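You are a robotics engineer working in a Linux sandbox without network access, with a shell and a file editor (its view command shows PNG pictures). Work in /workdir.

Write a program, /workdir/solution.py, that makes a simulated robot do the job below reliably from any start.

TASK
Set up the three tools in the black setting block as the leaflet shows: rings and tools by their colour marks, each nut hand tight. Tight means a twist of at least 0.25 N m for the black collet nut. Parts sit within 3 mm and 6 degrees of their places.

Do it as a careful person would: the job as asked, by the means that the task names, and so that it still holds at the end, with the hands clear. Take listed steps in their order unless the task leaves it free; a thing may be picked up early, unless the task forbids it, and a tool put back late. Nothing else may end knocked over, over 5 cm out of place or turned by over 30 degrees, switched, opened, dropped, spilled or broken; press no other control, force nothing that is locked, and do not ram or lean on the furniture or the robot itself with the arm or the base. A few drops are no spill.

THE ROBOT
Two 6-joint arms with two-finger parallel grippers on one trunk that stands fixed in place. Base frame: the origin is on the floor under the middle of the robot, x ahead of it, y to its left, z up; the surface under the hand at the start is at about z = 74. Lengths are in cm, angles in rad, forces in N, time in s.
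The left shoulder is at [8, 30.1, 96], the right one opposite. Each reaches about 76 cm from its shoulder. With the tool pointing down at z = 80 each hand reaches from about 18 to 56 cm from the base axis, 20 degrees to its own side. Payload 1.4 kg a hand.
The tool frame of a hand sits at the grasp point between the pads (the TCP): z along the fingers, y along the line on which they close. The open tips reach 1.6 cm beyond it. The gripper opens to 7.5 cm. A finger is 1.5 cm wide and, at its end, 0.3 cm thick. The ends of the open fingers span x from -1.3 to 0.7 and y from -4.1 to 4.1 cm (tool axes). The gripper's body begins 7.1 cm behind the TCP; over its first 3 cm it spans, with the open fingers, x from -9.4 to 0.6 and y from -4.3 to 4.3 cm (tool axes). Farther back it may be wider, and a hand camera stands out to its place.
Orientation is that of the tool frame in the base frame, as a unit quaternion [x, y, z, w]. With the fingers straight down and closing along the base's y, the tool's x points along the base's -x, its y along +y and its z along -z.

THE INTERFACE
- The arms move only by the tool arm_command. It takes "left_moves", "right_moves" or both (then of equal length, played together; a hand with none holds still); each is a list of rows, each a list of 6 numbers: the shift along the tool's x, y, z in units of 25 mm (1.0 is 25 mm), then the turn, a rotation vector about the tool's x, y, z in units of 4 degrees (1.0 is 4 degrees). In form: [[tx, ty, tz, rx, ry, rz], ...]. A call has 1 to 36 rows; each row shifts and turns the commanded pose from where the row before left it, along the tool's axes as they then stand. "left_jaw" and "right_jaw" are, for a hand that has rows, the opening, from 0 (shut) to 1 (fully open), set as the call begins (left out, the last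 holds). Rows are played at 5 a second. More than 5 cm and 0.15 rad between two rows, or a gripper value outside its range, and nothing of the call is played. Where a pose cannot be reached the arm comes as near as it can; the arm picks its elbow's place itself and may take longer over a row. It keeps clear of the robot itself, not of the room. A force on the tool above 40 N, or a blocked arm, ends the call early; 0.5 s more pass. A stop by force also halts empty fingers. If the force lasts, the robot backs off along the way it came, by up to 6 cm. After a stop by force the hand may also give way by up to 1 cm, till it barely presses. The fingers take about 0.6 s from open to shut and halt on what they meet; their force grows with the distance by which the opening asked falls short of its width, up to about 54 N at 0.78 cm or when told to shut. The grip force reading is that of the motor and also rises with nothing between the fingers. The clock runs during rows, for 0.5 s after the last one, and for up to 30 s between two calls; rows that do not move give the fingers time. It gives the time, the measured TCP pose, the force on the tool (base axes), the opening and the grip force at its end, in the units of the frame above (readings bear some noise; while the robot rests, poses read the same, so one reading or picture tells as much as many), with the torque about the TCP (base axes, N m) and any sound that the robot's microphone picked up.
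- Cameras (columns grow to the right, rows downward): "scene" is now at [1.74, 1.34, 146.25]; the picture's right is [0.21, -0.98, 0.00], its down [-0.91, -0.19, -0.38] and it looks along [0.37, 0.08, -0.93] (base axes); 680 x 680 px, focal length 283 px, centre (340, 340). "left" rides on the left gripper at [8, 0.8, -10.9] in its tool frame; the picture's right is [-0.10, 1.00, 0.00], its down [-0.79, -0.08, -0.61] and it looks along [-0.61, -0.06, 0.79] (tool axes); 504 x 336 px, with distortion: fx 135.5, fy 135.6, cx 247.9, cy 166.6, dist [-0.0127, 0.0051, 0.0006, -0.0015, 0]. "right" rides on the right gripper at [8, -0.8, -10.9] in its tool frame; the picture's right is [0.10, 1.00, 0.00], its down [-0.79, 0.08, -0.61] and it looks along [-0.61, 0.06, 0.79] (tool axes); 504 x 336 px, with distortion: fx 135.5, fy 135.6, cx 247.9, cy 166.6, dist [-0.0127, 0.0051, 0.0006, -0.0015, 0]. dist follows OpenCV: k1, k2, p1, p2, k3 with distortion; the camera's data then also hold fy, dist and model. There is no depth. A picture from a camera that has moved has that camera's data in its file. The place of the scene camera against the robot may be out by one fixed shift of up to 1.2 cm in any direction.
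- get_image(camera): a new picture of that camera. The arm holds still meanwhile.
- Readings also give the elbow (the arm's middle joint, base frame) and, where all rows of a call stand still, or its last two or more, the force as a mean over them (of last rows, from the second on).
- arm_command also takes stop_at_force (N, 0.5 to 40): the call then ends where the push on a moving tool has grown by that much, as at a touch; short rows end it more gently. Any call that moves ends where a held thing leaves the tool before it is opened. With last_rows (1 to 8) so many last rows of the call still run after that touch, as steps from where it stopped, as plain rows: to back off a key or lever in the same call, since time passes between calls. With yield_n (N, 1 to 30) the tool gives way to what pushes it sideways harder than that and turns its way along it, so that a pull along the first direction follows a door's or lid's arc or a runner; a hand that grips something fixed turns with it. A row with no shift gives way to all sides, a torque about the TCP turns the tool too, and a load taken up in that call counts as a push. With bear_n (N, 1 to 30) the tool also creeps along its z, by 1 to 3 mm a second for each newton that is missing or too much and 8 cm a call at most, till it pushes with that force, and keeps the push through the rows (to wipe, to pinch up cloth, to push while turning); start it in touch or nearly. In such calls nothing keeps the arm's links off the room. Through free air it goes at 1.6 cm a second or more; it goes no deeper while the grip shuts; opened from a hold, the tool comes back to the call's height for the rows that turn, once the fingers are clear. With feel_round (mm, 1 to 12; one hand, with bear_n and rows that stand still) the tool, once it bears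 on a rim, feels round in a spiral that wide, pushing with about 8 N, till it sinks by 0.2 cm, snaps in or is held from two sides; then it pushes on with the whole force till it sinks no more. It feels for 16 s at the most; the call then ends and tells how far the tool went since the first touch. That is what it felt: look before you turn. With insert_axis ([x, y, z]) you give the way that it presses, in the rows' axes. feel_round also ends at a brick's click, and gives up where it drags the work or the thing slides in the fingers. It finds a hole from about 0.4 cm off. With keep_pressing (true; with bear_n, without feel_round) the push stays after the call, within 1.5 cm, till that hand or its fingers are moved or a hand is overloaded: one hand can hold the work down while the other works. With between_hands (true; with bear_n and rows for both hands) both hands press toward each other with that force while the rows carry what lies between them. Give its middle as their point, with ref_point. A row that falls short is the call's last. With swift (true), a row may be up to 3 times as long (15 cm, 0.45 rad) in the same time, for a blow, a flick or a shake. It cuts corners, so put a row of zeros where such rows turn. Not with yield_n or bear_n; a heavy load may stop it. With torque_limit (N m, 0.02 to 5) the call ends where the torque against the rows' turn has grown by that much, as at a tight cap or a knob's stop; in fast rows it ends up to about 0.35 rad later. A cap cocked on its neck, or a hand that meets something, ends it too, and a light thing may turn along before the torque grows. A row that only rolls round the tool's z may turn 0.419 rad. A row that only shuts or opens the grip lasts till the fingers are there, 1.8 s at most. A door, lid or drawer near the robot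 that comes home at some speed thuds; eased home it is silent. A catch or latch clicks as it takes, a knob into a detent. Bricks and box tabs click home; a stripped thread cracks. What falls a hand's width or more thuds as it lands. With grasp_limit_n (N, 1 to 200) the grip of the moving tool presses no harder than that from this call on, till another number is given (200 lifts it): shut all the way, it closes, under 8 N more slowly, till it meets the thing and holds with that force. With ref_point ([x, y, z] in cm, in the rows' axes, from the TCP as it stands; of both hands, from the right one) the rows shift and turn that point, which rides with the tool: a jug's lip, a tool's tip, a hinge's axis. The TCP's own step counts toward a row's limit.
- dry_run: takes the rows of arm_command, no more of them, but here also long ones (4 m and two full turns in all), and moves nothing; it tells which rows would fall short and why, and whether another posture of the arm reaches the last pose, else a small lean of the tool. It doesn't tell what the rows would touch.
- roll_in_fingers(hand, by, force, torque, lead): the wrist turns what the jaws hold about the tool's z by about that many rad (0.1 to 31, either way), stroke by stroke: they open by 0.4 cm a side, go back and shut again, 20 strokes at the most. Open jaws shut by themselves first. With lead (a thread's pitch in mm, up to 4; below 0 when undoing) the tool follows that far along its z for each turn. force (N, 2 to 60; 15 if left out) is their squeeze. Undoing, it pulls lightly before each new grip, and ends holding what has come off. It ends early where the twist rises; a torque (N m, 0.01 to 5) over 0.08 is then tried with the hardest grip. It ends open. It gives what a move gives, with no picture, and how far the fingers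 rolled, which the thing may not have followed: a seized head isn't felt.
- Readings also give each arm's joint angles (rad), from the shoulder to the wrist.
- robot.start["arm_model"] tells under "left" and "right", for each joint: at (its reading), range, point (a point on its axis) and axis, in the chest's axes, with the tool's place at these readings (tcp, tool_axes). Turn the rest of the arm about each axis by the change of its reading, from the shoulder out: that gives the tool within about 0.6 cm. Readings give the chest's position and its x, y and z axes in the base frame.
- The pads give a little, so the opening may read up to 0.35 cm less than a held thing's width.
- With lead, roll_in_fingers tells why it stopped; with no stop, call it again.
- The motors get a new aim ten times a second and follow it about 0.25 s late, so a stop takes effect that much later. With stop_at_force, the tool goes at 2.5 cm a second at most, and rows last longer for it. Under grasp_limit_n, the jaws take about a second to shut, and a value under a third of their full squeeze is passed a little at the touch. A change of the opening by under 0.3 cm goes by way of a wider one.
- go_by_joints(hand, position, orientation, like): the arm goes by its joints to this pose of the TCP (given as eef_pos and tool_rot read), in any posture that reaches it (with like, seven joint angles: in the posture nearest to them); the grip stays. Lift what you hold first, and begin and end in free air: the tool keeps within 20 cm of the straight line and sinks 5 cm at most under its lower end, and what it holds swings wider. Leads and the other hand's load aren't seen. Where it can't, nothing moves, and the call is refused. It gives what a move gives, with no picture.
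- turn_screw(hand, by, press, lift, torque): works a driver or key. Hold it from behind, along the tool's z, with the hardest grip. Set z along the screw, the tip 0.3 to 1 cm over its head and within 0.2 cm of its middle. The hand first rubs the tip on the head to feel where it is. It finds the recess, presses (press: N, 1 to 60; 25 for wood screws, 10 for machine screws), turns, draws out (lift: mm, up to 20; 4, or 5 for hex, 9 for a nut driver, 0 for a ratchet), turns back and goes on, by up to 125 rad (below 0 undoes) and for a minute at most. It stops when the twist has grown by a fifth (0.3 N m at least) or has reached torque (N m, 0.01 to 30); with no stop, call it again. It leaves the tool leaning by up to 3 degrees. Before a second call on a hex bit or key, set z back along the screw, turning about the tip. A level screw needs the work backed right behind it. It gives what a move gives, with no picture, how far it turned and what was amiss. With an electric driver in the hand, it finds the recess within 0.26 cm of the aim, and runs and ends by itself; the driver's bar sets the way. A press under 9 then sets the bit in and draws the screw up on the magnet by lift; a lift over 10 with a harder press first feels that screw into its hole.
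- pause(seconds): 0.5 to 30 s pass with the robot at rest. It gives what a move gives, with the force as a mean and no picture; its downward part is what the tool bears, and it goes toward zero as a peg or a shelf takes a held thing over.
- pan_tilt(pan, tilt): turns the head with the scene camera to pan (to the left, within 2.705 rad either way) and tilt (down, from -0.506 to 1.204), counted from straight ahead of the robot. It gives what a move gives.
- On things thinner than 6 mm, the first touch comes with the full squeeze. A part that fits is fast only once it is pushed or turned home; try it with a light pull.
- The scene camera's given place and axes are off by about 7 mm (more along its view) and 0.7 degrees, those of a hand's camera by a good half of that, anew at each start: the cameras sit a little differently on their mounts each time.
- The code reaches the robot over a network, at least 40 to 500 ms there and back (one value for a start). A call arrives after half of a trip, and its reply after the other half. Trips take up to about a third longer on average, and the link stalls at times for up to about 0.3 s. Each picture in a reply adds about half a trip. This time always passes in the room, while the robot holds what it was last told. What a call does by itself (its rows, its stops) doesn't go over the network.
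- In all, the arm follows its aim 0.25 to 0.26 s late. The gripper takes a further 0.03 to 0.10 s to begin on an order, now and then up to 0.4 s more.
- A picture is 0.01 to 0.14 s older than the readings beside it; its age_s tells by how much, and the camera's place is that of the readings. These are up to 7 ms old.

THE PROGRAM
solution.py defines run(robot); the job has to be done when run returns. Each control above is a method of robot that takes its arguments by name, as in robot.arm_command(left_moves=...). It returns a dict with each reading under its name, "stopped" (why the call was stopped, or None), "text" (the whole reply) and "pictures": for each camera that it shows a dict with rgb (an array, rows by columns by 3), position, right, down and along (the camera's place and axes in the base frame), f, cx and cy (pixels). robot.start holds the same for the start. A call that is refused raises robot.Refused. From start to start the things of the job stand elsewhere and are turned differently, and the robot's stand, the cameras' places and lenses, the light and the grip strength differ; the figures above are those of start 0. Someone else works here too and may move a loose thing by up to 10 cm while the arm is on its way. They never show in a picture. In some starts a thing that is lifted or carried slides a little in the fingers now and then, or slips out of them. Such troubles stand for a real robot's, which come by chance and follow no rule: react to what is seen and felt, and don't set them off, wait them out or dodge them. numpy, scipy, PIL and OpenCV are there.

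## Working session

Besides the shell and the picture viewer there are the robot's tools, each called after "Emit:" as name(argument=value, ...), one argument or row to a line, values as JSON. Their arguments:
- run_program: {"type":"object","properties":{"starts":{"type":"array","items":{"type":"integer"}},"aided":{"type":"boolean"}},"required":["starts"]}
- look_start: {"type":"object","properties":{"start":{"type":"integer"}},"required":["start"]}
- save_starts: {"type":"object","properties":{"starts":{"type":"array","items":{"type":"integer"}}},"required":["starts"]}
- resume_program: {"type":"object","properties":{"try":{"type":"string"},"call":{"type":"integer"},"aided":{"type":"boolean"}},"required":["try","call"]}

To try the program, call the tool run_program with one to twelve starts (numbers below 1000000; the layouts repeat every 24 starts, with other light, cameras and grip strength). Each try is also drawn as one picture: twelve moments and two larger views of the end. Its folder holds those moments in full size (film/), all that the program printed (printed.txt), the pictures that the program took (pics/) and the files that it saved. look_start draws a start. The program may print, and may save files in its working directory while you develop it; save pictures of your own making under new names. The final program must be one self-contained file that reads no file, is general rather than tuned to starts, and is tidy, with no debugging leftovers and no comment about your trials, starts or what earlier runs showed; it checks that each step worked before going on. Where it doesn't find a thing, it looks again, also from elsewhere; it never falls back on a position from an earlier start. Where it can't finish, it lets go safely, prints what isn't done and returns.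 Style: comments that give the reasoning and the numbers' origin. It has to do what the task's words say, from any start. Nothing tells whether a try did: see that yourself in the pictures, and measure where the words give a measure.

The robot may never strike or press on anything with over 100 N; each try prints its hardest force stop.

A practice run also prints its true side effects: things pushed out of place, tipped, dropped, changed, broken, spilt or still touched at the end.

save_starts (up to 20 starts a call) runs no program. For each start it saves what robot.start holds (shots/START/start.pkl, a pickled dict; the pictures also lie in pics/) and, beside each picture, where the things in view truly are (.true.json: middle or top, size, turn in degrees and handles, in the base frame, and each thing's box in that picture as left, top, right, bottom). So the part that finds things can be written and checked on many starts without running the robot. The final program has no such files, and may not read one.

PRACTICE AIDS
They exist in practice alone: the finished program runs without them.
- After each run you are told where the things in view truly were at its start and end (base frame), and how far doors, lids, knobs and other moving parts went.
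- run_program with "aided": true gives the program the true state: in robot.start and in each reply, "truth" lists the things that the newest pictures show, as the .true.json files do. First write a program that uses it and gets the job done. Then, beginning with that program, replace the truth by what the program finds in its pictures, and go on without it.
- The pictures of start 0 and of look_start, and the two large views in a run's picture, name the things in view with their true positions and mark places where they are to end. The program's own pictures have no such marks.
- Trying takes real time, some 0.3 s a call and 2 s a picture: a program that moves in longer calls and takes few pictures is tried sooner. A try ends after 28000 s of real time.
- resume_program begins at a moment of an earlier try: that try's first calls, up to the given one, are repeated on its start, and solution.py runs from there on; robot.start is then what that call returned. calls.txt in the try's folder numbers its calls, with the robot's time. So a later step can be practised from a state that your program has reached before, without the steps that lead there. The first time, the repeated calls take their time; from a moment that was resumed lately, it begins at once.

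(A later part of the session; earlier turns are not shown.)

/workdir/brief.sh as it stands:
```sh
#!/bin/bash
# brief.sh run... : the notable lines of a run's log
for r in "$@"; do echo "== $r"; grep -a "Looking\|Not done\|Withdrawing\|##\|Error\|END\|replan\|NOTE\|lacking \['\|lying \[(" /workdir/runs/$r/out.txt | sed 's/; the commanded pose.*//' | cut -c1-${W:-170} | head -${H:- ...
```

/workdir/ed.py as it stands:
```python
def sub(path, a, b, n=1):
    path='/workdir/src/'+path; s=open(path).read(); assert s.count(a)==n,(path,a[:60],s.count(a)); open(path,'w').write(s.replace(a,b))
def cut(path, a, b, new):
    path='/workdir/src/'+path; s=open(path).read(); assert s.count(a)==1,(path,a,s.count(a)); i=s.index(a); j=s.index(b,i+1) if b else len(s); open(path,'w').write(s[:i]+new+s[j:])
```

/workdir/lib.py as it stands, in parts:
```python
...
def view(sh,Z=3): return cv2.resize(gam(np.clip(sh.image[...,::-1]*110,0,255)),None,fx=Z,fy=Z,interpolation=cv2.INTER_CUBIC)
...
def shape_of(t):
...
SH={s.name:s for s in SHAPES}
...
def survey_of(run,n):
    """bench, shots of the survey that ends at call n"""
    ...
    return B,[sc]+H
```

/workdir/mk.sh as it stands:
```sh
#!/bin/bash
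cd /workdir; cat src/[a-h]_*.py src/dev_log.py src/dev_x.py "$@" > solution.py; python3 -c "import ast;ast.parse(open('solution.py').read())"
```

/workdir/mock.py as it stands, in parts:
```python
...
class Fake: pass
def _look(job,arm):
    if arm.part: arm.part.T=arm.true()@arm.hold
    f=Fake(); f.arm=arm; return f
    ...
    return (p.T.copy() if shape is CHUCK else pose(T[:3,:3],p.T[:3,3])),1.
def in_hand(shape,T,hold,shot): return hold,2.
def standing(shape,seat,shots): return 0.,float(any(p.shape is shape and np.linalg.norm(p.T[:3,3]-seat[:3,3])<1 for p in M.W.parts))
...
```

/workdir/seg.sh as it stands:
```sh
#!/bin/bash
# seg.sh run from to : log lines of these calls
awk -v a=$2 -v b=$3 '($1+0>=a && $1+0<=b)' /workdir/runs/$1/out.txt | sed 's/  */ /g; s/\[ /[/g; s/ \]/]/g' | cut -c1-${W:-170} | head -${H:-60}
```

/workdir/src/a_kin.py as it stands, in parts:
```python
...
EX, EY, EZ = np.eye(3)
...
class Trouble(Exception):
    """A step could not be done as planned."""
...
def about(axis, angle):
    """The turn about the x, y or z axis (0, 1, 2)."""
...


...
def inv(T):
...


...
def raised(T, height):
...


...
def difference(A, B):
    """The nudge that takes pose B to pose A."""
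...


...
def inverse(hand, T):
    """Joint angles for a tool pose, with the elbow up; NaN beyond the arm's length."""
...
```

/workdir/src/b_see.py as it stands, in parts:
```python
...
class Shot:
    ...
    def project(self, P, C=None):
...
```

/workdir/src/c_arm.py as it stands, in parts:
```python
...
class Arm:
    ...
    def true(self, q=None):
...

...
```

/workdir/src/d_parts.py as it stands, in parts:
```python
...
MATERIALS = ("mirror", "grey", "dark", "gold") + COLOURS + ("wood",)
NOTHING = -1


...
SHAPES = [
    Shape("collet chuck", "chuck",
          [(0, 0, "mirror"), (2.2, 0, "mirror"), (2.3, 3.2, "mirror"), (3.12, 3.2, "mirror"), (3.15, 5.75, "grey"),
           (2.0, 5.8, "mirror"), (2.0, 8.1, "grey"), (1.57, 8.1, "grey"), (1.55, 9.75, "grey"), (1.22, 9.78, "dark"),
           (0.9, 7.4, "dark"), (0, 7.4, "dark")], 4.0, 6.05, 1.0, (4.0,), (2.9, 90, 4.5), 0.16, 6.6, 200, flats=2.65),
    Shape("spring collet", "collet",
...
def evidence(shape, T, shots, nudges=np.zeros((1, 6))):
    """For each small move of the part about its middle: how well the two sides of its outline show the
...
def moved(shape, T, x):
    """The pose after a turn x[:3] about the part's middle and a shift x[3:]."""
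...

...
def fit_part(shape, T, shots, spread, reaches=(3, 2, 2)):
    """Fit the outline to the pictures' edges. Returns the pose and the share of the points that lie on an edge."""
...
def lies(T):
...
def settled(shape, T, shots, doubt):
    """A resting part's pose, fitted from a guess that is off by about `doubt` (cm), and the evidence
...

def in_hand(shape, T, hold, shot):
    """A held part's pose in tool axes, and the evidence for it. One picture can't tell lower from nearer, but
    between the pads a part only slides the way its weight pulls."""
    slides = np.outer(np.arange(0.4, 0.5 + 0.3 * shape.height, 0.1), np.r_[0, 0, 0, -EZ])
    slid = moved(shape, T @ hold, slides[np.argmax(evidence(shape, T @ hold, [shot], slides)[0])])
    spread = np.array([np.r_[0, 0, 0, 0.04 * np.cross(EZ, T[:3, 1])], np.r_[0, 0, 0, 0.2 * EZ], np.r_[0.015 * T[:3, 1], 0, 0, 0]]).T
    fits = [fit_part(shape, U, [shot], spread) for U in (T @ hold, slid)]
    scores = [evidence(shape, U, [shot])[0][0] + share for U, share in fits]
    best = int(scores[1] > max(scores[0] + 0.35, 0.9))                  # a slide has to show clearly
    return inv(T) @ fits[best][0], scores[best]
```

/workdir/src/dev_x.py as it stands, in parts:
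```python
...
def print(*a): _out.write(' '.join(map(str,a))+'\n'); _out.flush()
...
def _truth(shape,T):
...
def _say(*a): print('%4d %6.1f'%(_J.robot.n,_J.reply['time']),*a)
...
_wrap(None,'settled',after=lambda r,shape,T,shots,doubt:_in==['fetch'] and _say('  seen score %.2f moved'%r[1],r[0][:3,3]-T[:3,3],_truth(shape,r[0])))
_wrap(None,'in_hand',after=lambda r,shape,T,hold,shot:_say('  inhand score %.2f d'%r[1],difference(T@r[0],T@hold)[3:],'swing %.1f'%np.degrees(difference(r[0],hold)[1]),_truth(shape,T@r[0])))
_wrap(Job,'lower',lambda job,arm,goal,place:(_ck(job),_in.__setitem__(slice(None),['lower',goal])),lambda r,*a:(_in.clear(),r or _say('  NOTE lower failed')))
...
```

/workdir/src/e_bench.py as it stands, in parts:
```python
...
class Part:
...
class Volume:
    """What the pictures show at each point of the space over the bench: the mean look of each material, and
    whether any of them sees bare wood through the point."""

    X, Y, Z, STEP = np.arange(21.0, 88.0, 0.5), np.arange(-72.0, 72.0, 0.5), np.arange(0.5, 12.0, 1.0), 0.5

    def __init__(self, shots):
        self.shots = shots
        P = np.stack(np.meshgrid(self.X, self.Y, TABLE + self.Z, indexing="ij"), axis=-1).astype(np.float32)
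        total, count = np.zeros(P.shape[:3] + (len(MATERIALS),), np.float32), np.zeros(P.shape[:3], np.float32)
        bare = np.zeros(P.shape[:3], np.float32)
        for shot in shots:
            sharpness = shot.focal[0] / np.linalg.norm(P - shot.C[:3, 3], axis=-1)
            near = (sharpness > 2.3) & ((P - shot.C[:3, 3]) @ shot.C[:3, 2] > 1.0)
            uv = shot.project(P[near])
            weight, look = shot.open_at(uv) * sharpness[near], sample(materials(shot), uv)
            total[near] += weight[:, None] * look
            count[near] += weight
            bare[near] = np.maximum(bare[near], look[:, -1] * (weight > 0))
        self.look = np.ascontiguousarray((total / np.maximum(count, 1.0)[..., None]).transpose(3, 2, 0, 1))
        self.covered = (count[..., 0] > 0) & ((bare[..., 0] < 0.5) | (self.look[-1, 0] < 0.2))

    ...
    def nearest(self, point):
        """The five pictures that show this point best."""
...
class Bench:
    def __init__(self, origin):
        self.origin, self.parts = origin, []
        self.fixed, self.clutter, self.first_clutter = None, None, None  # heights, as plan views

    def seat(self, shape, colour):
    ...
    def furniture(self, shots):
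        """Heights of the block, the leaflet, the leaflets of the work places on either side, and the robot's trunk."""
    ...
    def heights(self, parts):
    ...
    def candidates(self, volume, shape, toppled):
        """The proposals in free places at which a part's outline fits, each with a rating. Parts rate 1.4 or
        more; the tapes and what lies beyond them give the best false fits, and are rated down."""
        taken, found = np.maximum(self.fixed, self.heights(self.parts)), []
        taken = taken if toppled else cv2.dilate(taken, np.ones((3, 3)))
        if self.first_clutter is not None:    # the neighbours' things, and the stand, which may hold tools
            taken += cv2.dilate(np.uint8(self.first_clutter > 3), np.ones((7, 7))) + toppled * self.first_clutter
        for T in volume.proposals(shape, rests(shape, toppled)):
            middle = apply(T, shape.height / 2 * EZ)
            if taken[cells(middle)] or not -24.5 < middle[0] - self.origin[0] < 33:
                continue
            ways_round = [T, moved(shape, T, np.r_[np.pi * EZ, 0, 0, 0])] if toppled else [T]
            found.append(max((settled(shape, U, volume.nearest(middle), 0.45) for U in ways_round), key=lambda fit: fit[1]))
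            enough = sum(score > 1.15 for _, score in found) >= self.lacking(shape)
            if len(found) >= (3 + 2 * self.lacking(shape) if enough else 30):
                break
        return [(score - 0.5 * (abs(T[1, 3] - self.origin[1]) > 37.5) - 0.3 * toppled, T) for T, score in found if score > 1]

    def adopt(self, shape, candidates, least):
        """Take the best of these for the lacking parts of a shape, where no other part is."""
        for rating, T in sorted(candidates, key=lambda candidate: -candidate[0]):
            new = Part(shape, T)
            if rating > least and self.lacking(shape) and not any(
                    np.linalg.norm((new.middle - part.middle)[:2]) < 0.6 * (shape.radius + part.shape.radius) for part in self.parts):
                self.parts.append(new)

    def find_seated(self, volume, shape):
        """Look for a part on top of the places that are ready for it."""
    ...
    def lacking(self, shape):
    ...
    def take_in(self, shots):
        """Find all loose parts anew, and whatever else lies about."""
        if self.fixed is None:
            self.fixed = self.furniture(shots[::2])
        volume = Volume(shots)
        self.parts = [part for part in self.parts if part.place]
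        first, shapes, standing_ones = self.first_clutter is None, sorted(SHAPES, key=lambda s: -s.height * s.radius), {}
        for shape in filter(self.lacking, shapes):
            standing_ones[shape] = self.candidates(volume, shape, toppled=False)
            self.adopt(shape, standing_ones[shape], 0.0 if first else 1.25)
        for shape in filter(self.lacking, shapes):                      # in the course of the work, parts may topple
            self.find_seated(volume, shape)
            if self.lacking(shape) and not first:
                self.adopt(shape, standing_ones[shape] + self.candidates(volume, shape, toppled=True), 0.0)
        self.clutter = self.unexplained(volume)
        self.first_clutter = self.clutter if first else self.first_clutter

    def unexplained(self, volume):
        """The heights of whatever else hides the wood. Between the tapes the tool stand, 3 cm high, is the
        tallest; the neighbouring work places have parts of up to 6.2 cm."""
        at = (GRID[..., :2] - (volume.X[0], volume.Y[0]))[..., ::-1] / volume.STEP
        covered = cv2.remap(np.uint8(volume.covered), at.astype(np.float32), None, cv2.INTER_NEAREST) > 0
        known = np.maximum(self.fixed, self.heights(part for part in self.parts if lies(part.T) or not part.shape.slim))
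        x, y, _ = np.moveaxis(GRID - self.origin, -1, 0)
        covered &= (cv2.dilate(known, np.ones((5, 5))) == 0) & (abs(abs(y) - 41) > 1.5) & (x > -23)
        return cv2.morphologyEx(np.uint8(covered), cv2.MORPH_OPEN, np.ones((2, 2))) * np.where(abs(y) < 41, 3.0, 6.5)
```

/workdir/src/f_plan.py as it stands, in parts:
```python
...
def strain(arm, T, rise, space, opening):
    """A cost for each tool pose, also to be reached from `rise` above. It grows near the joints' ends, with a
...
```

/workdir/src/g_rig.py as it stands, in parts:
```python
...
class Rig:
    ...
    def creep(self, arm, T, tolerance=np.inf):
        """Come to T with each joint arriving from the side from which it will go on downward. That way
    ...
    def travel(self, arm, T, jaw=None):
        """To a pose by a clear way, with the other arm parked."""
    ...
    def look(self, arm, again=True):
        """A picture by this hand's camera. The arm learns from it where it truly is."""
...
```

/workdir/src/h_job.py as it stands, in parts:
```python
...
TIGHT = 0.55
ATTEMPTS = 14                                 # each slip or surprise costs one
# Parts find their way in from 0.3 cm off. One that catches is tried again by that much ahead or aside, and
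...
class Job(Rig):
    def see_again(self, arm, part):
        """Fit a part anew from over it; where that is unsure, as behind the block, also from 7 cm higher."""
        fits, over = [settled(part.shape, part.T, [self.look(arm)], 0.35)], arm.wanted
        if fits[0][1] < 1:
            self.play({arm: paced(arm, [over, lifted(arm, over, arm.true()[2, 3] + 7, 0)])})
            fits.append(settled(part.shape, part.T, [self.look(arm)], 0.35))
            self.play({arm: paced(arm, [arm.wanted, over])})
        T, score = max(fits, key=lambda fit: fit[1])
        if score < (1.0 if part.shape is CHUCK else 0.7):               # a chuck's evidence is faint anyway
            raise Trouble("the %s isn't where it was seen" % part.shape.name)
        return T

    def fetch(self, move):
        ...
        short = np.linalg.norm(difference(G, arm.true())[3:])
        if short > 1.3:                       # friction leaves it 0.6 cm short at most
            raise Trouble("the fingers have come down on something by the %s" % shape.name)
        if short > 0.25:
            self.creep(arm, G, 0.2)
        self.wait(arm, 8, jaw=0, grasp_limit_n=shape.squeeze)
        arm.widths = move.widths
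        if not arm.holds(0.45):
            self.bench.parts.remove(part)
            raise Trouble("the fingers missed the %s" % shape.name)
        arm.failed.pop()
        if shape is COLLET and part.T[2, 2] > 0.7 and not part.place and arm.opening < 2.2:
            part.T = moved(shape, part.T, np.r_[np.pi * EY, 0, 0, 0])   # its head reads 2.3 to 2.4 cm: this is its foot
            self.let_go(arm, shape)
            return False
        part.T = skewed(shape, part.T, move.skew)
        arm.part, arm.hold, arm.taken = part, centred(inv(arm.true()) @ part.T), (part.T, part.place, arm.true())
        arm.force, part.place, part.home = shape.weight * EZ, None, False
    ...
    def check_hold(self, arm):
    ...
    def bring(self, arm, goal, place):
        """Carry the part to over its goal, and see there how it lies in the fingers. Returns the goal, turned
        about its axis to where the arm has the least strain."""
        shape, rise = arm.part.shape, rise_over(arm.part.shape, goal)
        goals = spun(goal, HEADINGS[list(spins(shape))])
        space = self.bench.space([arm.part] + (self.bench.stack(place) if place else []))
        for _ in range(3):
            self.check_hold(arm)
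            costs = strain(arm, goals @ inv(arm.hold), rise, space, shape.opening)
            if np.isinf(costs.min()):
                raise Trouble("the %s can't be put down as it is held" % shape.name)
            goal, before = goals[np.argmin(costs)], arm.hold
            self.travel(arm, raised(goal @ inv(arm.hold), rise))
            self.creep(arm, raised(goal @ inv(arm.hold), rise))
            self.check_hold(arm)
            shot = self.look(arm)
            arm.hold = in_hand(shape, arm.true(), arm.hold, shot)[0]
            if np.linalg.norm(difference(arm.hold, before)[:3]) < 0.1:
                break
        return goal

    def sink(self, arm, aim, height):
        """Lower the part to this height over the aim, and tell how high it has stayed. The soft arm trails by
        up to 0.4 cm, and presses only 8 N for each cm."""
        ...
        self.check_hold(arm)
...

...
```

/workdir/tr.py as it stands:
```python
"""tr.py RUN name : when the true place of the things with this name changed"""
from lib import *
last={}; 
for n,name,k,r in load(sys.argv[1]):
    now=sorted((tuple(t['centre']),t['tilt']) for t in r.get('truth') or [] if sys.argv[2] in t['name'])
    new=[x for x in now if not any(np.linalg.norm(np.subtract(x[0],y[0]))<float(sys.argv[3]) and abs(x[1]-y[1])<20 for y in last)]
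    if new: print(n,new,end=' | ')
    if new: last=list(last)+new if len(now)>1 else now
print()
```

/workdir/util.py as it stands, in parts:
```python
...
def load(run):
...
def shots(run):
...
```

```bash
cd /workdir && H=60 W=150 ./brief.sh 027_start156
```

```text
== 027_start156
Looking again: the collet chuck isn't where it was seen
Looking again: the collet chuck can't be put down as it is held
 152  339.2 SURVEY origin [59.  8. 74.] lacking [] lying [('countersink', array([ 63.08, -12.21,  74.55]))] cpu 32 mem 361
 381  909.5   ## stopped in row 17 (left hand): the torque grew by the amount asked
 454 1132.9   ## stopped in row 10 (left hand): the torque grew by the amount asked
 539 1381.9   ## stopped in row 3 (right hand): the torque grew by the amount asked
 653 1636.5   NOTE lower failed
 673 1675.4 FETCH countersink [ 63.08 -12.21  74.55] right lean 43 head 43 cost 20.0 -> [43.21 12.5 ] NOTE toppled skew -45 slant 40 goal up 0.1
Looking again: the countersink isn't where it was seen
 702 1730.1 SURVEY origin [59.  8. 74.] lacking [] lying [('countersink', array([ 63.1 , -13.15,  74.55]))] cpu 50 mem 361
 702 1730.1 FETCH countersink [ 63.1  -13.15  74.55] right lean 43 head 44 cost 20.0 -> [43.21 12.5 ] NOTE toppled skew -45 slant 40 goal up 0.1
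Looking again: the fingers have come down on something by the countersink
Looking again: the countersink can't be put down as it is held
 771 1875.5 SURVEY origin [59.  8. 74.] lacking [] lying [('countersink', array([ 63.58, -20.72,  74.55]))] cpu 57 mem 361
 771 1875.5 FETCH countersink [ 63.58 -20.72  74.55] right lean 43 head -35 cost 21.1 -> [43.21 12.5 ] NOTE toppled skew 45 slant 40 goal up 0.1
Looking again: the fingers missed the countersink
 801 1940.7 SURVEY origin [59.  8. 74.] lacking [] lying [('countersink', array([ 63.24, -13.22,  74.55]))] cpu 60 mem 361
 801 1940.7 FETCH countersink [ 63.24 -13.22  74.55] right lean 43 head 42 cost 20.0 -> [43.21 12.5 ] NOTE toppled skew -45 slant 40 goal up 0.1
Looking again: the fingers have come down on something by the countersink
 831 2002.1 SURVEY origin [59.  8. 74.] lacking [] lying [('countersink', array([ 45.36, -34.58,  74.55]))] cpu 65 mem 361
 831 2002.1 FETCH countersink [ 45.36 -34.58  74.55] right lean 17 head 103 cost 20.8 -> [39.99 -5.1 ] NOTE toppled skew -45 slant 100 goal up 0.1
Looking again: the fingers have come down on something by the countersink
 859 2062.3 SURVEY origin [59.  8. 74.] lacking [] lying [('countersink', array([ 63.2 , -15.63,  74.55]))] cpu 69 mem 361
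 859 2062.3 FETCH countersink [ 63.2  -15.63  74.55] right lean 43 head 42 cost 19.0 -> [43.21 12.5 ] NOTE toppled skew -45 slant 40 goal up 0.1
Looking again: the countersink isn't where it was seen
 888 2120.9 SURVEY origin [59.  8. 74.] lacking [] lying [('countersink', array([ 45.31, -34.61,  74.55]))] cpu 73 mem 361
 888 2120.9 FETCH countersink [ 45.31 -34.61  74.55] right lean 17 head 102 cost 20.8 -> [39.99 -5.1 ] NOTE toppled skew -45 slant 100 goal up 0.1
Looking again: the fingers have come down on something by the countersink
 916 2181.6 SURVEY origin [59.  8. 74.] lacking [] lying [('countersink', array([ 45.28, -34.59,  74.55]))] cpu 77 mem 361
 916 2181.6 FETCH countersink [ 45.28 -34.59  74.55] right lean 17 head 102 cost 20.8 -> [39.99 -5.1 ] NOTE toppled skew -45 slant 100 goal up 0.1
Looking again: the fingers have come down on something by the countersink
 944 2242.4 SURVEY origin [59.  8. 74.] lacking [] lying [('countersink', array([ 63.57, -23.11,  74.55]))] cpu 81 mem 361
 944 2242.4 FETCH countersink [ 63.57 -23.11  74.55] right lean 37 head 52 cost 20.1 -> [38.62  5.62] NOTE toppled skew -45 slant 120 goal up 0.1
Looking again: the right hand has met something
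 975 2302.9 SURVEY origin [59.  8. 74.] lacking [] lying [('countersink', array([ 45.22, -34.85,  74.55]))] cpu 85 mem 361
 975 2302.9 FETCH countersink [ 45.22 -34.85  74.55] right lean 17 head 104 cost 20.1 -> [39.99 -5.1 ] NOTE toppled skew -45 slant 100 goal up 0.1
Looking again: the fingers have come down on something by the countersink
1003 2363.9 SURVEY origin [59.  8. 74.] lacking [] lying [('countersink', array([ 45.23, -34.69,  74.55]))] cpu 89 mem 361
1003 2363.9 FETCH countersink [ 45.23 -34.69  74.55] right lean 7 head 103 cost 12.4 -> [45.5  -7.39] NOTE toppled skew -45 slant 90 goal up 0.1
1021 2414.1 FETCH countersink [45.5  -7.39 74.55] left lean 23 head -158 cost 0.8 -> yellow NOTE toppled skew 0 slant 60 goal up 1.0
Looking again: the countersink isn't where it was seen
Not done: the tool of the yellow place
1034 2456.7 END cpu 91 mem 361
```

```bash
cd /workdir && cat > t65.py <<'E'
from lib import *
run,n=sys.argv[1],int(sys.argv[2]); B,S=survey_of(run,n); shape=SH[sys.argv[3]]; V=Volume(S)
B.parts=[p for p in B.parts if p.shape is not shape]
print([(t['name'],t['centre'],t['tilt']) for t in S[-1].truth if 'stand' in t['name'] or shape_of(t) is shape])
for top in (False,True): print([(round(r,2),T[:2,3].round(1)) for r,T in B.candidates(V,shape,top)])
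im=np.dstack([B.fixed>0,B.first_clutter>0,B.first_clutter>3])[20:200,30:400].astype('u1')*200
cv2.imwrite('tmp/a.png',cv2.resize(im[::-1,::-1],None,fx=3,fy=3,interpolation=0))
E
python3 t65.py 027_start156 152 countersink; python3 tr.py 027_start156 countersink 0.5 | head -20
```

```text
[('countersink', [50.3, -31.2, 78.3], 0)]
[(np.float64(0.83), array([ 49.8, -32. ]))]
[(np.float64(0.99), array([ 63.1, -12.2]))]
0 [((50.3, -31.2, 78.3), 0)] | 739 [((49.8, -31.4, 81.7), 1)] | 740 [((59.6, 9.0, 91.3), 1)] | 741 [((59.9, 8.8, 90.5), 1)] | 743 [((49.1, -31.2, 83.2), 21)] | 744 [((49.6, -31.1, 83.0), 20)] | 746 [((49.5, -30.9, 78.4), 21)] | 748 [((49.8, -35.3, 75.0), 84)] | 749 [((49.4, -36.0, 75.0), 84)] | 1014 [((48.4, -34.4, 76.0), 90)] | 1015 [((40.2, -7.3, 76.5), 84)] | 1016 [((40.8, -6.7, 78.7), 85)] | 1018 [((40.6, -6.8, 75.0), 85)] | 1020 [((44.6, -13.5, 75.0), 84)] | 
```

```bash
cd /workdir && python3 - <<'E'
from lib import *
B,S=survey_of('027_start156',152)
a=cv2.imread('tmp/a.png'); s=S[0]; im=view(s,2)[380:900,150:1250]
print(B.origin, s.project(np.array([63.1,-12.2,74.5]))*2-[150,380], s.project(np.array([63.6,-23,74.5]))*2-[150,380])
cv2.imwrite('tmp/a.png',np.vstack([a[:,:1100],im]))
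E
```

```text
[59.  8. 74.] [597.857 241.545] [657.867 240.015]
```

View /workdir/tmp/a.png

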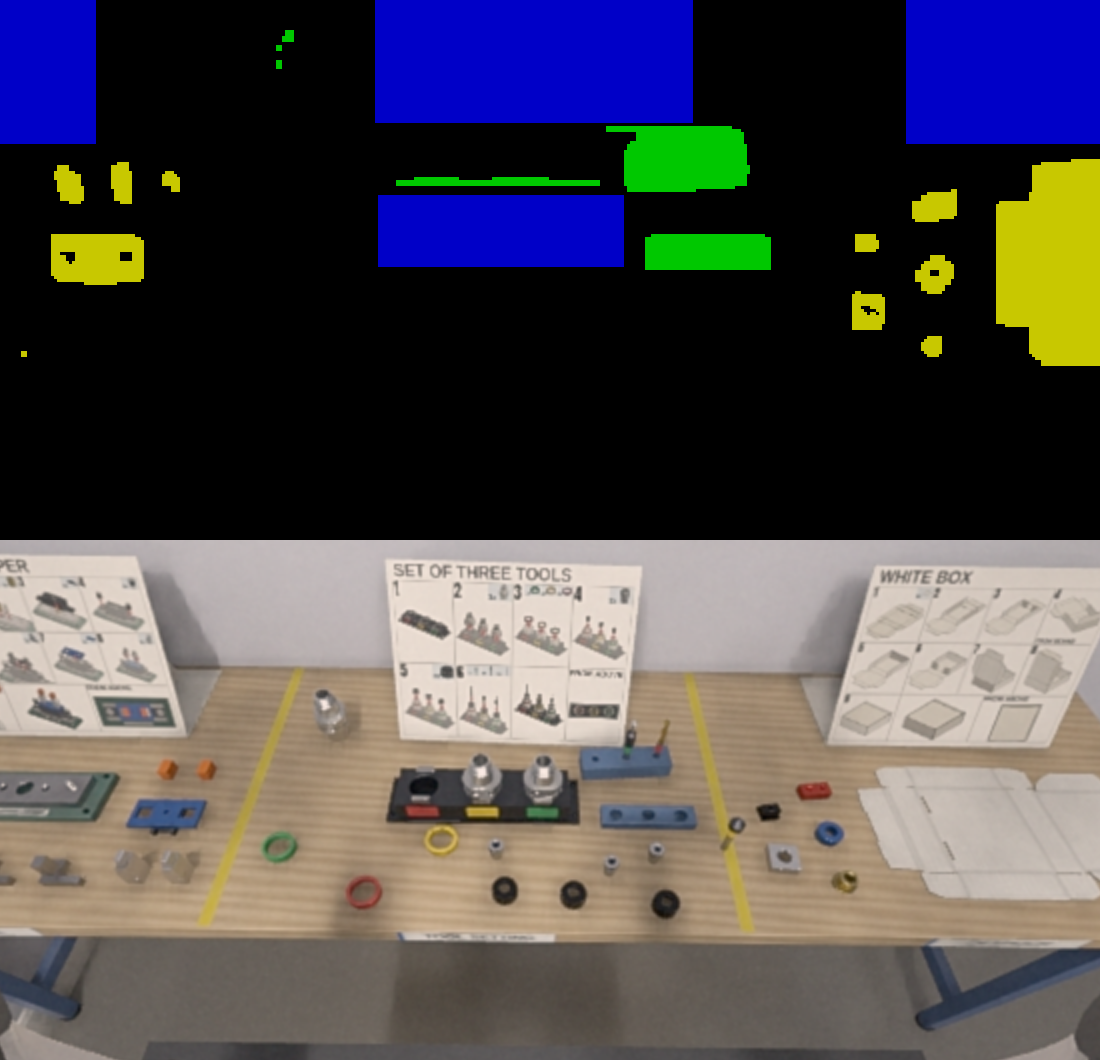

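```bash
cd /workdir && python3 - <<'E'
from ed import *
sub('e_bench.py','''        self.origin, self.parts = origin, []
''','''        self.origin, self.parts = origin, []
        self.misses = []                      # parts that weren't there when the hand came for them
''')
cut('e_bench.py','''        return [(score - 0.5 * (abs(T[1, 3]''','''    def adopt(''','''        return [(score - self.doubt(Part(shape, T)), T) for T, score in found if score > 1]

    def doubt(self, part):
        """By how much a fit is rated down. The tapes and what lies beyond them give the best false fits, few
        parts topple, and what has misled before is likely to do so again."""
        misses = sum(miss.shape is part.shape and np.linalg.norm(miss.middle - part.middle) < 3 for miss in self.misses)
        return 0.5 * (abs(part.T[1, 3] - self.origin[1]) > 37.5) + 0.3 * lies(part.T) + 0.4 * misses

    def miss(self, part):
        self.parts.remove(part)
        self.misses.append(part)

''')
sub('e_bench.py','''each with a rating. Parts rate 1.4 or
        more; the tapes and what lies beyond them give the best false fits, and are rated down."""''','''each with a rating. Parts rate 1.4 or more."""''')
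sub('e_bench.py','''    def adopt(self, shape, candidates, least):''','''    def adopt(self, shape, candidates, least=-np.inf):''')
cut('e_bench.py','''        """Find all loose parts anew''','''        self.clutter = self.unexplained''','''        """Find the loose parts, first where they are thought to be, and whatever else lies about."""
        if self.fixed is None:
            self.fixed = self.furniture(shots[::2])
        volume, loose = Volume(shots), [part for part in self.parts if not part.place]
        for part in loose:
            part.T, score = settled(part.shape, part.T, volume.nearest(part.middle), 0.3)
            if score < 1.15:
                self.parts.remove(part)
        first, shapes, standing_ones = self.first_clutter is None, sorted(SHAPES, key=lambda s: -s.height * s.radius), {}
        for shape in filter(self.lacking, shapes):
            standing_ones[shape] = self.candidates(volume, shape, toppled=False)
            self.adopt(shape, standing_ones[shape], -np.inf if first else 1.25)
        for shape in filter(self.lacking, shapes):                      # in the course of the work, parts may topple
            self.find_seated(volume, shape)
            if self.lacking(shape) and not first:
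                self.adopt(shape, standing_ones[shape] + self.candidates(volume, shape, toppled=True))
''')
sub('e_bench.py','''    def adopt(self, shape, candidates, least=-np.inf):''','''    def adopt(self, shape, candidates, least=-np.inf):''')
sub('h_job.py','''            raise Trouble("the %s isn't where it was seen" % part.shape.name)''','''            self.bench.miss(part)
            raise Trouble("the %s isn't where it was seen" % part.shape.name)''')
sub('h_job.py','''            self.bench.parts.remove(part)
            raise Trouble("the fingers missed the %s" % shape.name)''','''            self.bench.miss(part)
            raise Trouble("the fingers missed the %s" % shape.name)''')
sub('h_job.py','ATTEMPTS = 14 ','ATTEMPTS = 22 ')
# the tapes count as bare bench
sub('e_bench.py','''            bare[near] = np.maximum(bare[near], look[:, -1] * (weight > 0))''','''            bare[near] = np.maximum(bare[near], look[:, BARE].sum(axis=1) * (weight > 0))''')
sub('e_bench.py','''(self.look[-1, 0] < 0.2))''','''(self.look[BARE, 0].sum(axis=0) < 0.2))''')
sub('e_bench.py','''(abs(abs(y) - 41) > 1.5) & ''','')
sub('e_bench.py','whether any of them sees bare wood through the point','whether any of them sees the bare bench through the point')
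sub('d_parts.py','''NOTHING = -1
''','''BARE = [MATERIALS.index("wood"), MATERIALS.index("yellow")]             # the bench and its tapes
NOTHING = -1
''')
E
cat > t66.py <<'E'
from lib import *
import os
ims=[]
for run in sorted(os.listdir('runs')):
    if run[:3] in('027',):
        n=min(int(os.path.basename(f)[3:-4]) for f in glob.glob(f'/workdir/runs/{run}/ck_*.pkl')); B,S=survey_of(run,n)
        if '159' in run: del S[7]
        old=B.clutter; new=B.unexplained(Volume(S))
        ims.append((np.dstack([(B.fixed>0)|(B.heights(B.parts)>0),new>0,old>0])[40:190,60:370].astype('u1')*200)[::-1,::-1])
cv2.imwrite('tmp/a.png',cv2.resize(np.vstack([np.hstack(ims[i:i+2]) for i in range(0,len(ims)-1,2)]),None,fx=1.7,fy=1.7,interpolation=0))
E
python3 t66.py
```

```text
(no output)
```

View /workdir/tmp/a.png

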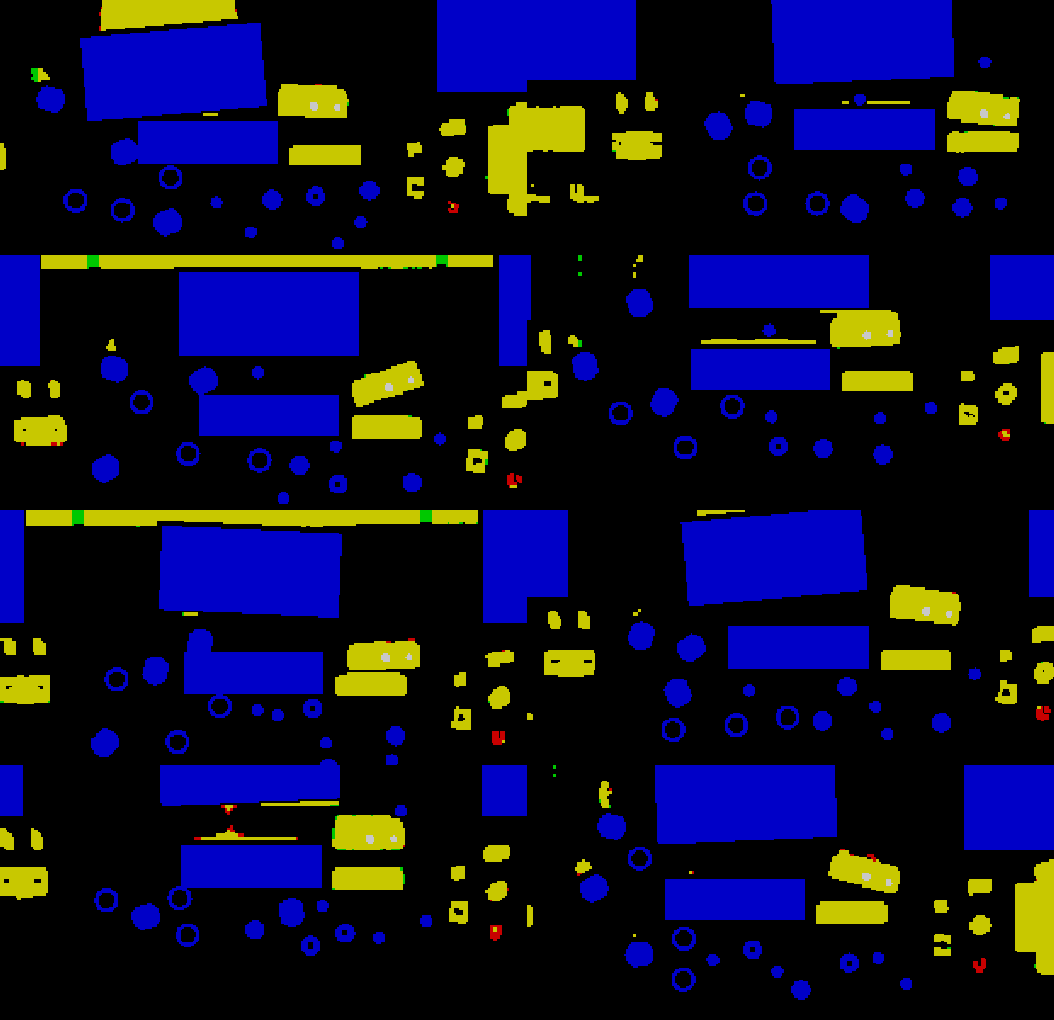

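```bash
cd /workdir && python3 - <<'E'
from ed import *
sub('e_bench.py','''            bare[near] = np.maximum(bare[near], look[:, BARE].sum(axis=1) * (weight > 0))''','''            bare[near] = np.maximum(bare[near], look[:, -1] * (weight > 0))''')
sub('e_bench.py','''(self.look[BARE, 0].sum(axis=0) < 0.2))''','''(self.look[-1, 0] < 0.2))''')
sub('e_bench.py',''' == 0) & (x > -23)''',''' == 0) & (abs(abs(y) - 41) > 1.5) & (x > -23)''')
sub('e_bench.py','whether any of them sees the bare bench through the point','whether any of them sees bare wood through the point')
sub('d_parts.py','''BARE = [MATERIALS.index("wood"), MATERIALS.index("yellow")]             # the bench and its tapes
''','')
sub('e_bench.py','''+ toppled * self.first_clutter''','''+ toppled * cv2.dilate(self.first_clutter, np.ones((3, 3)))''')
sub('e_bench.py','''            taken += cv2.dilate(np.uint8(self.first_clutter > 3), np.ones((7, 7))) + toppled * cv2.dilate(self.first_clutter, np.ones((3, 3)))''','''            taken += cv2.dilate(np.uint8(self.first_clutter > 3), np.ones((7, 7)))
            taken += toppled * cv2.dilate(self.first_clutter, np.ones((3, 3)))''')
E
grep -a -n "TIGHTEN\|stroke\|missed the nut\|TIGHT after" runs/027_start161/out.txt | cut -c1-120 | head -40; cat t56.py
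```

```text
129: 263  523.4 TIGHTEN red
130: 263  523.4   stroke left [ 33.  70. -80.]
163: 312  681.4   TIGHT after 1470 true-est [-0.1  0.  -0. ] tilt 0/0
174: 331  717.6 TIGHTEN yellow
175: 331  717.6   stroke left [ 42.  60. -90.]
183:Looking again: the fingers missed the nut
186: 366  797.6 TIGHTEN yellow
187: 366  797.6   stroke left [ 42.  60. -90.]
193:Looking again: the fingers missed the nut
196: 399  875.7 TIGHTEN yellow
197: 399  875.7   stroke left [ 42.  60. -90.]
205:Looking again: the fingers missed the nut
209: 435  966.2 TIGHTEN yellow
210: 435  966.2   stroke left [ 42.  60. -90.]
212:Looking again: the fingers missed the nut
216: 462 1018.8 TIGHTEN yellow
217: 462 1018.8   stroke left [ 39.  60. -90.]
229:Looking again: the fingers missed the nut
232: 502 1125.1 TIGHTEN yellow
233: 502 1125.1   stroke left [ 42.  60. -90.]
241: 517 1155.4   TIGHT after 1546 true-est [-0.1  0.  -0. ] tilt 0/0
256: 544 1207.7 TIGHTEN green
257: 544 1207.7   stroke right [ 57. 100. -30.]
291: 596 1386.7   TIGHT after 1467 true-est [-0.1 -0.  -0. ] tilt 0/0
332: 673 1553.4 TIGHTEN yellow
333: 673 1553.4   stroke left [ 42.  60. -70.]
340: 688 1583.1   TIGHT after 1552 true-est [-0.1  0.  -0. ] tilt 0/0
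341: 688 1583.1 TIGHTEN red
342: 688 1583.1   stroke left [ 42.  70. -80.]
349: 701 1602.6   TIGHT after 1475 true-est [-0.1  0.  -0. ] tilt 0/0
350: 701 1602.6 TIGHTEN green
351: 701 1602.6   stroke right [ 57. 100. -30.]
359: 716 1631.6   TIGHT after 1475 true-est [-0.1 -0.  -0. ] tilt 0/0
from lib import *
np.set_printoptions(precision=1,floatmode='fixed')
run=sys.argv[1]; h=sys.argv[2]; L=load(run); R={n:r for n,name,k,r in L if name!='note'}; o=None
for n,name,k,r in L:
    if name=='note' and h in k.get('arms',{}) and int(sys.argv[3])<=n<=int(sys.argv[4]):
        a=k['arms'][h]; c=inverse(h,a['aim']); tr=''
        if a['held']:
            sh=next(s for s in SHAPES if s.name==a['held']); m=apply(a['T']@a['hold'],sh.height/2*EZ)+snap(k['origin'])-k['origin']; t=min(R[n]['truth'],key=lambda t:np.linalg.norm(t['centre']-m)); tr=t['centre']-m
        print(n,'%.1f'%R[n]['time'],'q',np.degrees(a['q'][1:4]),'cmd-q',np.degrees(c-a['q'])[:4],'bias',np.degrees(a['bias'][1:4]),'F',np.array(R[n][h+'_wrist_force']),'true-est',tr)
```

```bash
cd /workdir && ./seg.sh 027_start161 331 345; cat > t67.py <<'E'
from lib import *
np.set_printoptions(precision=1,floatmode='fixed')
run=sys.argv[1]; h=sys.argv[2]; L=load(run); R={n:(k,r) for n,name,k,r in L if name!='note'}
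for n,name,k,r in L:
    if name=='note' and h in k.get('arms',{}) and int(sys.argv[3])<=n<=int(sys.argv[4]):
        a=k['arms'][h]; c=inverse(h,a['aim']); T=a['T']
        print(n,'rows',len(R[n][0].get(h+'_moves',[])),'free' if k['free'] else '    ','q',np.degrees(a['q']),'cmd-q',np.degrees(c-a['q']),'bias',np.degrees(a['bias'][:4]),T[:3,3]-k['origin'],'op',R[n][1][h+'_opening'])
E
python3 t67.py 027_start161 left 332 343
```

```text
 331 717.6 standing collet nut dz -0.44 score 0.86
 331 717.6 TIGHTEN yellow
 331 717.6 stroke left [42. 60. -90.]
 335 725.4 turn Mz 0.09 op 4.06 head -1 F [-3.6 0.4 0.5] true-est [-0.08 -0.05 2.19] tilt 0/138
 336 729.0 turn Mz 0.05 op 4.08 head -90 F [0.9 -0.4 -0.2] true-est [1.24 -0.11 3.52] tilt 0/139
 338 736.3 turn Mz 0.07 op 4.08 head 60 F [7.9 -4.8 4.6] true-est [-0.26 -0.12 1.91] tilt 0/137
 339 741.6 turn Mz 0.03 op 4.06 head -90 F [1.1 -1.5 -0.6] true-est [0.49 0.19 2.69] tilt 0/139
 341 749.0 turn Mz -0.04 op 3.82 head 60 F [0. 0. 2.1] true-est [-0.32 -0.22 0.68] tilt 0/137
 342 754.5 turn Mz 0.05 op 3.78 head -90 F [2. -0.7 -0.7] true-est [1.26 0.16 2.26] tilt 1/139
 344 761.9 turn Mz 0.00 op 3.58 head 60 F [5.9 -3.7 1.5] true-est [-1.58 0.56 0.64] tilt 0/137
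 344 761.9 WITHDRAW head pan, tilt: [-0.002, 0.998] []
332 rows 12 free q [ 21.4  25.0  97.8  21.7 101.9  19.1] cmd-q [ 0.4 -1.2  1.0 -0.8  0.9  0.6] bias [ 0.1 -0.1  0.4 -0.3] [-3.9  0.0 16.6] op 6.19
334 rows 6 free q [ 20.0  34.7  93.1  17.0 101.6  18.4] cmd-q [-0.2  0.8 -0.6 -0.7 -0.2 -0.6] bias [ 0.1 -0.2  0.1 -0.3] [-0.9  0.1 12.2] op 6.19
335 rows 4      q [ 20.0  34.7  93.0  16.9 101.5  18.1] cmd-q [-0.2  0.8 -0.5 -0.6 -0.2 -0.3] bias [ 0.1 -0.2  0.1 -0.3] [-0.8  0.1 12.3] op 4.06
336 rows 14      q [  8.2  62.9  41.0  77.8  48.4 -76.8] cmd-q [-0.4 -0.0  0.2 -2.3  0.5 -0.6] bias [ 0.1 -0.2  0.1 -0.3] [-1.2  0.9 10.9] op 4.08
337 rows 25 free q [ 26.5  68.1  29.7  85.9 130.2  87.0] cmd-q [ 0.2 -1.6  1.5 -2.7  0.8  0.8] bias [-0.0 -2.1  1.7 -2.4] [-1.2 -0.4 11.3] op 6.19
338 rows 4      q [ 26.5  67.6  28.3  85.0 131.1  87.1] cmd-q [ 0.2 -0.9  2.7 -1.3 -0.1  0.7] bias [-0.0 -2.1  1.7 -2.4] [-0.2 -0.6 12.5] op 4.08
339 rows 22      q [  8.3  60.9  43.1  74.9  48.5 -75.8] cmd-q [-0.6 -0.9 -0.2 -1.8 -0.5 -1.2] bias [-0.0 -2.1  1.7 -2.4] [-0.6  0.7 11.8] op 4.06
340 rows 25 free q [ 26.3  65.6  32.9  83.3 130.6  87.7] cmd-q [ 0.2 -1.3  0.5 -2.6  0.4  0.6] bias [-0.0 -2.0  1.0 -2.6] [-0.7 -0.3 12.2] op 6.19
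341 rows 4      q [ 26.4  64.4  31.9  83.3 131.2  87.6] cmd-q [ 0.1 -0.1  1.5 -2.4 -0.2  0.7] bias [-0.0 -2.0  1.0 -2.6] [-0.2 -0.5 13.8] op 3.82
342 rows 22      q [  8.3  61.8  40.7  78.4  47.9 -75.7] cmd-q [-0.6 -1.8  1.6 -5.6 -0.2 -1.4] bias [-0.0 -2.0  1.0 -2.6] [-1.2  0.6 12.1] op 3.78
343 rows 25 free q [ 26.3  66.2  30.9  82.3 130.6  87.5] cmd-q [ 0.3 -1.9  1.9 -2.0  0.1  0.6] bias [ 0.0 -2.5  2.1 -2.3] [ 0.2 -0.7 12.6] op 6.18
```

```bash
cd /workdir && python3 - <<'E'
from ed import *
cut('h_job.py','''        for _ in range(3):
            self.check_hold(arm)
            costs''','''    def sink(''','''        self.check_hold(arm)
        costs = strain(arm, goals @ inv(arm.hold), rise, space, shape.opening)
        if np.isinf(costs.min()):
            raise Trouble("the %s can't be put down as it is held" % shape.name)
        goal = goals[np.argmin(costs)]
        over = raised(goal @ inv(arm.hold), rise)
        self.travel(arm, over)
        self.creep(arm, over)
        self.check_hold(arm)
        shot = self.look(arm)
        arm.hold = in_hand(shape, arm.true(), arm.hold, shot)
        return goal

''')
cut('d_parts.py','''def in_hand(''',None,'''def in_hand(shape, T, hold, shot):
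    """A held part's pose in the axes of the tool at T. One picture can't tell lower from nearer, but between
    the pads a part only slides the way its weight pulls."""
    slides = np.outer(np.arange(0.4, 0.5 + 0.3 * shape.height, 0.1), np.r_[0, 0, 0, -EZ])
    slid = moved(shape, T @ hold, slides[np.argmax(evidence(shape, T @ hold, [shot], slides)[0])])
    closing = T[:3, 1]
    spread = np.c_[np.r_[0, 0, 0, 0.04 * np.cross(EZ, closing)], np.r_[0, 0, 0, 0.2 * EZ], np.r_[0.015 * closing, 0, 0, 0]]
    fits = [fit_part(shape, U, [shot], spread) for U in (T @ hold, slid)]
    scores = [evidence(shape, U, [shot])[0][0] + share for U, share in fits]
    has_slid = scores[1] > max(scores[0] + 0.35, 0.9)                   # a slide has to show clearly
    return inv(T) @ fits[int(has_slid)][0]
''')
sub('dev_x.py','''_say('  inhand score %.2f d'%r[1],difference(T@r[0],T@hold)[3:],'swing %.1f'%np.degrees(difference(r[0],hold)[1]),_truth(shape,T@r[0])))''','''_say('  inhand d',difference(T@r,T@hold)[3:],_truth(shape,T@r)))''')
E
sed -i 's/^def in_hand(shape,T,hold,shot): return hold,2./def in_hand(shape,T,hold,shot): return hold/; s/^def _look(job,arm):/def _look(job,arm,again=True):/' mock.py
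(python3 mock.py 0 1 2 3 4 5 6 7 8 9 10 11 > tmp/m1.txt & python3 mock.py 12 13 14 15 16 17 18 19 20 21 22 23 > tmp/m2.txt; wait); cat tmp/m1.txt tmp/m2.txt | cut -c1-200
H=40 W=130 ./seg.sh 027_start154 185 222
```

```text
0 OK 390 calls 49 grips sim 1070 cpu 15 {'hand': (0.1, 11), 'arm': (4.6, 137)} 
1 OK 368 calls 48 grips sim 988 cpu 14 {'hand': (0.1, 11), 'arm': (5.8, 250)} 
2 OK 376 calls 50 grips sim 1029 cpu 16 {'hand': (0.1, 11), 'arm': (2.8, 90)} 
3 OK 409 calls 58 grips sim 1103 cpu 17 {'hand': (0.1, 11), 'arm': (4.2, 96)} 
4 OK 381 calls 50 grips sim 1041 cpu 17 {'hand': (0.1, 11), 'arm': (4.7, 256)} 
5 OK 420 calls 59 grips sim 1138 cpu 18 {'hand': (0.1, 22), 'arm': (6.9, 219)} 
6 OK 408 calls 56 grips sim 1092 cpu 16 {'hand': (0.1, 11), 'arm': (5.0, 132)} 
7 OK 419 calls 64 grips sim 1102 cpu 18 {'hand': (0.1, 11), 'arm': (8.8, 212)} 
8 OK 380 calls 50 grips sim 1056 cpu 18 {'hand': (0.1, 11), 'arm': (3.9, 204)} 
9 OK 399 calls 55 grips sim 1055 cpu 17 {'hand': (0.1, 22), 'arm': (6.4, 334)} 
10 OK 378 calls 50 grips sim 1025 cpu 16 {'hand': (0.1, 11), 'arm': (3.8, 341)} 
11 OK 380 calls 49 grips sim 1063 cpu 16 {'hand': (0.1, 11), 'arm': (1.9, 72)} 
12 OK 442 calls 65 grips sim 1178 cpu 17 {'hand': (0.1, 22), 'arm': (5.7, 16)} 
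13 OK 383 calls 49 grips sim 1085 cpu 16 {'hand': (0.1, 25), 'arm': (2.4, 330)} 
14 OK 408 calls 59 grips sim 1114 cpu 17 {'hand': (0.1, 11), 'arm': (2.0, 92)} 
15 OK 426 calls 64 grips sim 1148 cpu 18 {'hand': (0.1, 11), 'arm': (5.6, 138)} 
16 OK 411 calls 58 grips sim 1132 cpu 18 {'hand': (0.1, 26), 'arm': (1.9, 214)} 
17 OK 405 calls 56 grips sim 1071 cpu 17 {'hand': (0.1, 25), 'arm': (2.7, 132)} 
18 OK 408 calls 58 grips sim 1091 cpu 17 {'hand': (0.1, 11), 'arm': (7.3, 206)} 
19 OK 398 calls 57 grips sim 1058 cpu 18 {'hand': (0.1, 26), 'arm': (6.1, 346)} 
20 OK 417 calls 60 grips sim 1116 cpu 19 {'hand': (-0.0, 149), 'arm': (6.6, 225)} 
21 OK 408 calls 56 grips sim 1080 cpu 16 {'hand': (0.1, 11), 'arm': (8.6, 149)} 
22 OK 382 calls 49 grips sim 1076 cpu 16 {'hand': (0.1, 11), 'arm': (0.1, 346)} 
23 OK 382 calls 49 grips sim 1069 cpu 16 {'hand': (0.1, 11), 'arm': (0.7, 260)} 
 186 357.4 crept 1 [0.09 0.01 0.04]
 187 359.1 down cmd 1.40 foot [0.09 0.04 1.9] F [3.4 2.2 -0.1] true-est [0.11 0.07 -0.] tilt 0/0
 190 364.7 crept 2 [-0.01 0.01 -0.16]
 191 366.4 down cmd 1.40 foot [0.4 0.21 2.39] F [4.8 1.7 1.] true-est [0.02 -0. 0.01] tilt 1/1
 194 372.0 crept 2 [0.02 -0.05 -0.01]
 195 373.6 down cmd 1.40 foot [-0.24 -0. 1.92] F [-1.7 -1.7 -1.3] true-est [0.04 0.01 0.08] tilt 0/0
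 197 377.2 crept 1 [0. 0.06 0.16]
 198 378.8 down cmd 1.40 foot [-0.16 0.32 2.27] F [1.5 1.5 4.5] true-est [0.06 0.1 0.13] tilt 1/1
 203 388.5 crept 4 [0.08 -0.11 -0.03]
 204 390.2 down cmd 1.40 foot [0.19 -0.29 2.32] F [3.6 1.7 5.2] true-est [0.03 -0.01 0.08] tilt 1/1
 207 395.7 crept 2 [0. -0.07 0.19]
 208 397.4 down cmd 1.40 foot [0.56 0.36 2.28] F [4.5 2.6 1.9] true-est [0.06 0.05 0.12] tilt 1/1
 210 401.1 crept 1 [0.02 -0. -0.09]
 211 402.8 down cmd 1.40 foot [-0.53 -0.17 1.88] F [0.8 0.5 -0.1] true-est [0.04 0.07 0.12] tilt 0/0
 212 404.5 NOTE lower failed
 215 408.6 inhand score 1.10 d [0.01 0. 0.02] swing -0.1 true-est [0.11 0.08 0.08] tilt 0/0
 217 412.4 crept 1 [0.01 -0.09 -0.13]
 218 414.1 down cmd 1.40 foot [-0.14 -0.03 1.12] F [-1.3 0.2 -1.6] true-est [0.13 0.12 0.08] tilt 0/0
 219 415.6 down cmd 0.50 foot [-0.14 -0.03 0.47] F [4. 2.9 0.] true-est [0.03 0.13 0.03] tilt 0/0
 222 419.9 PUT true-est [-0.1 0. -0.] tilt 0/0
```

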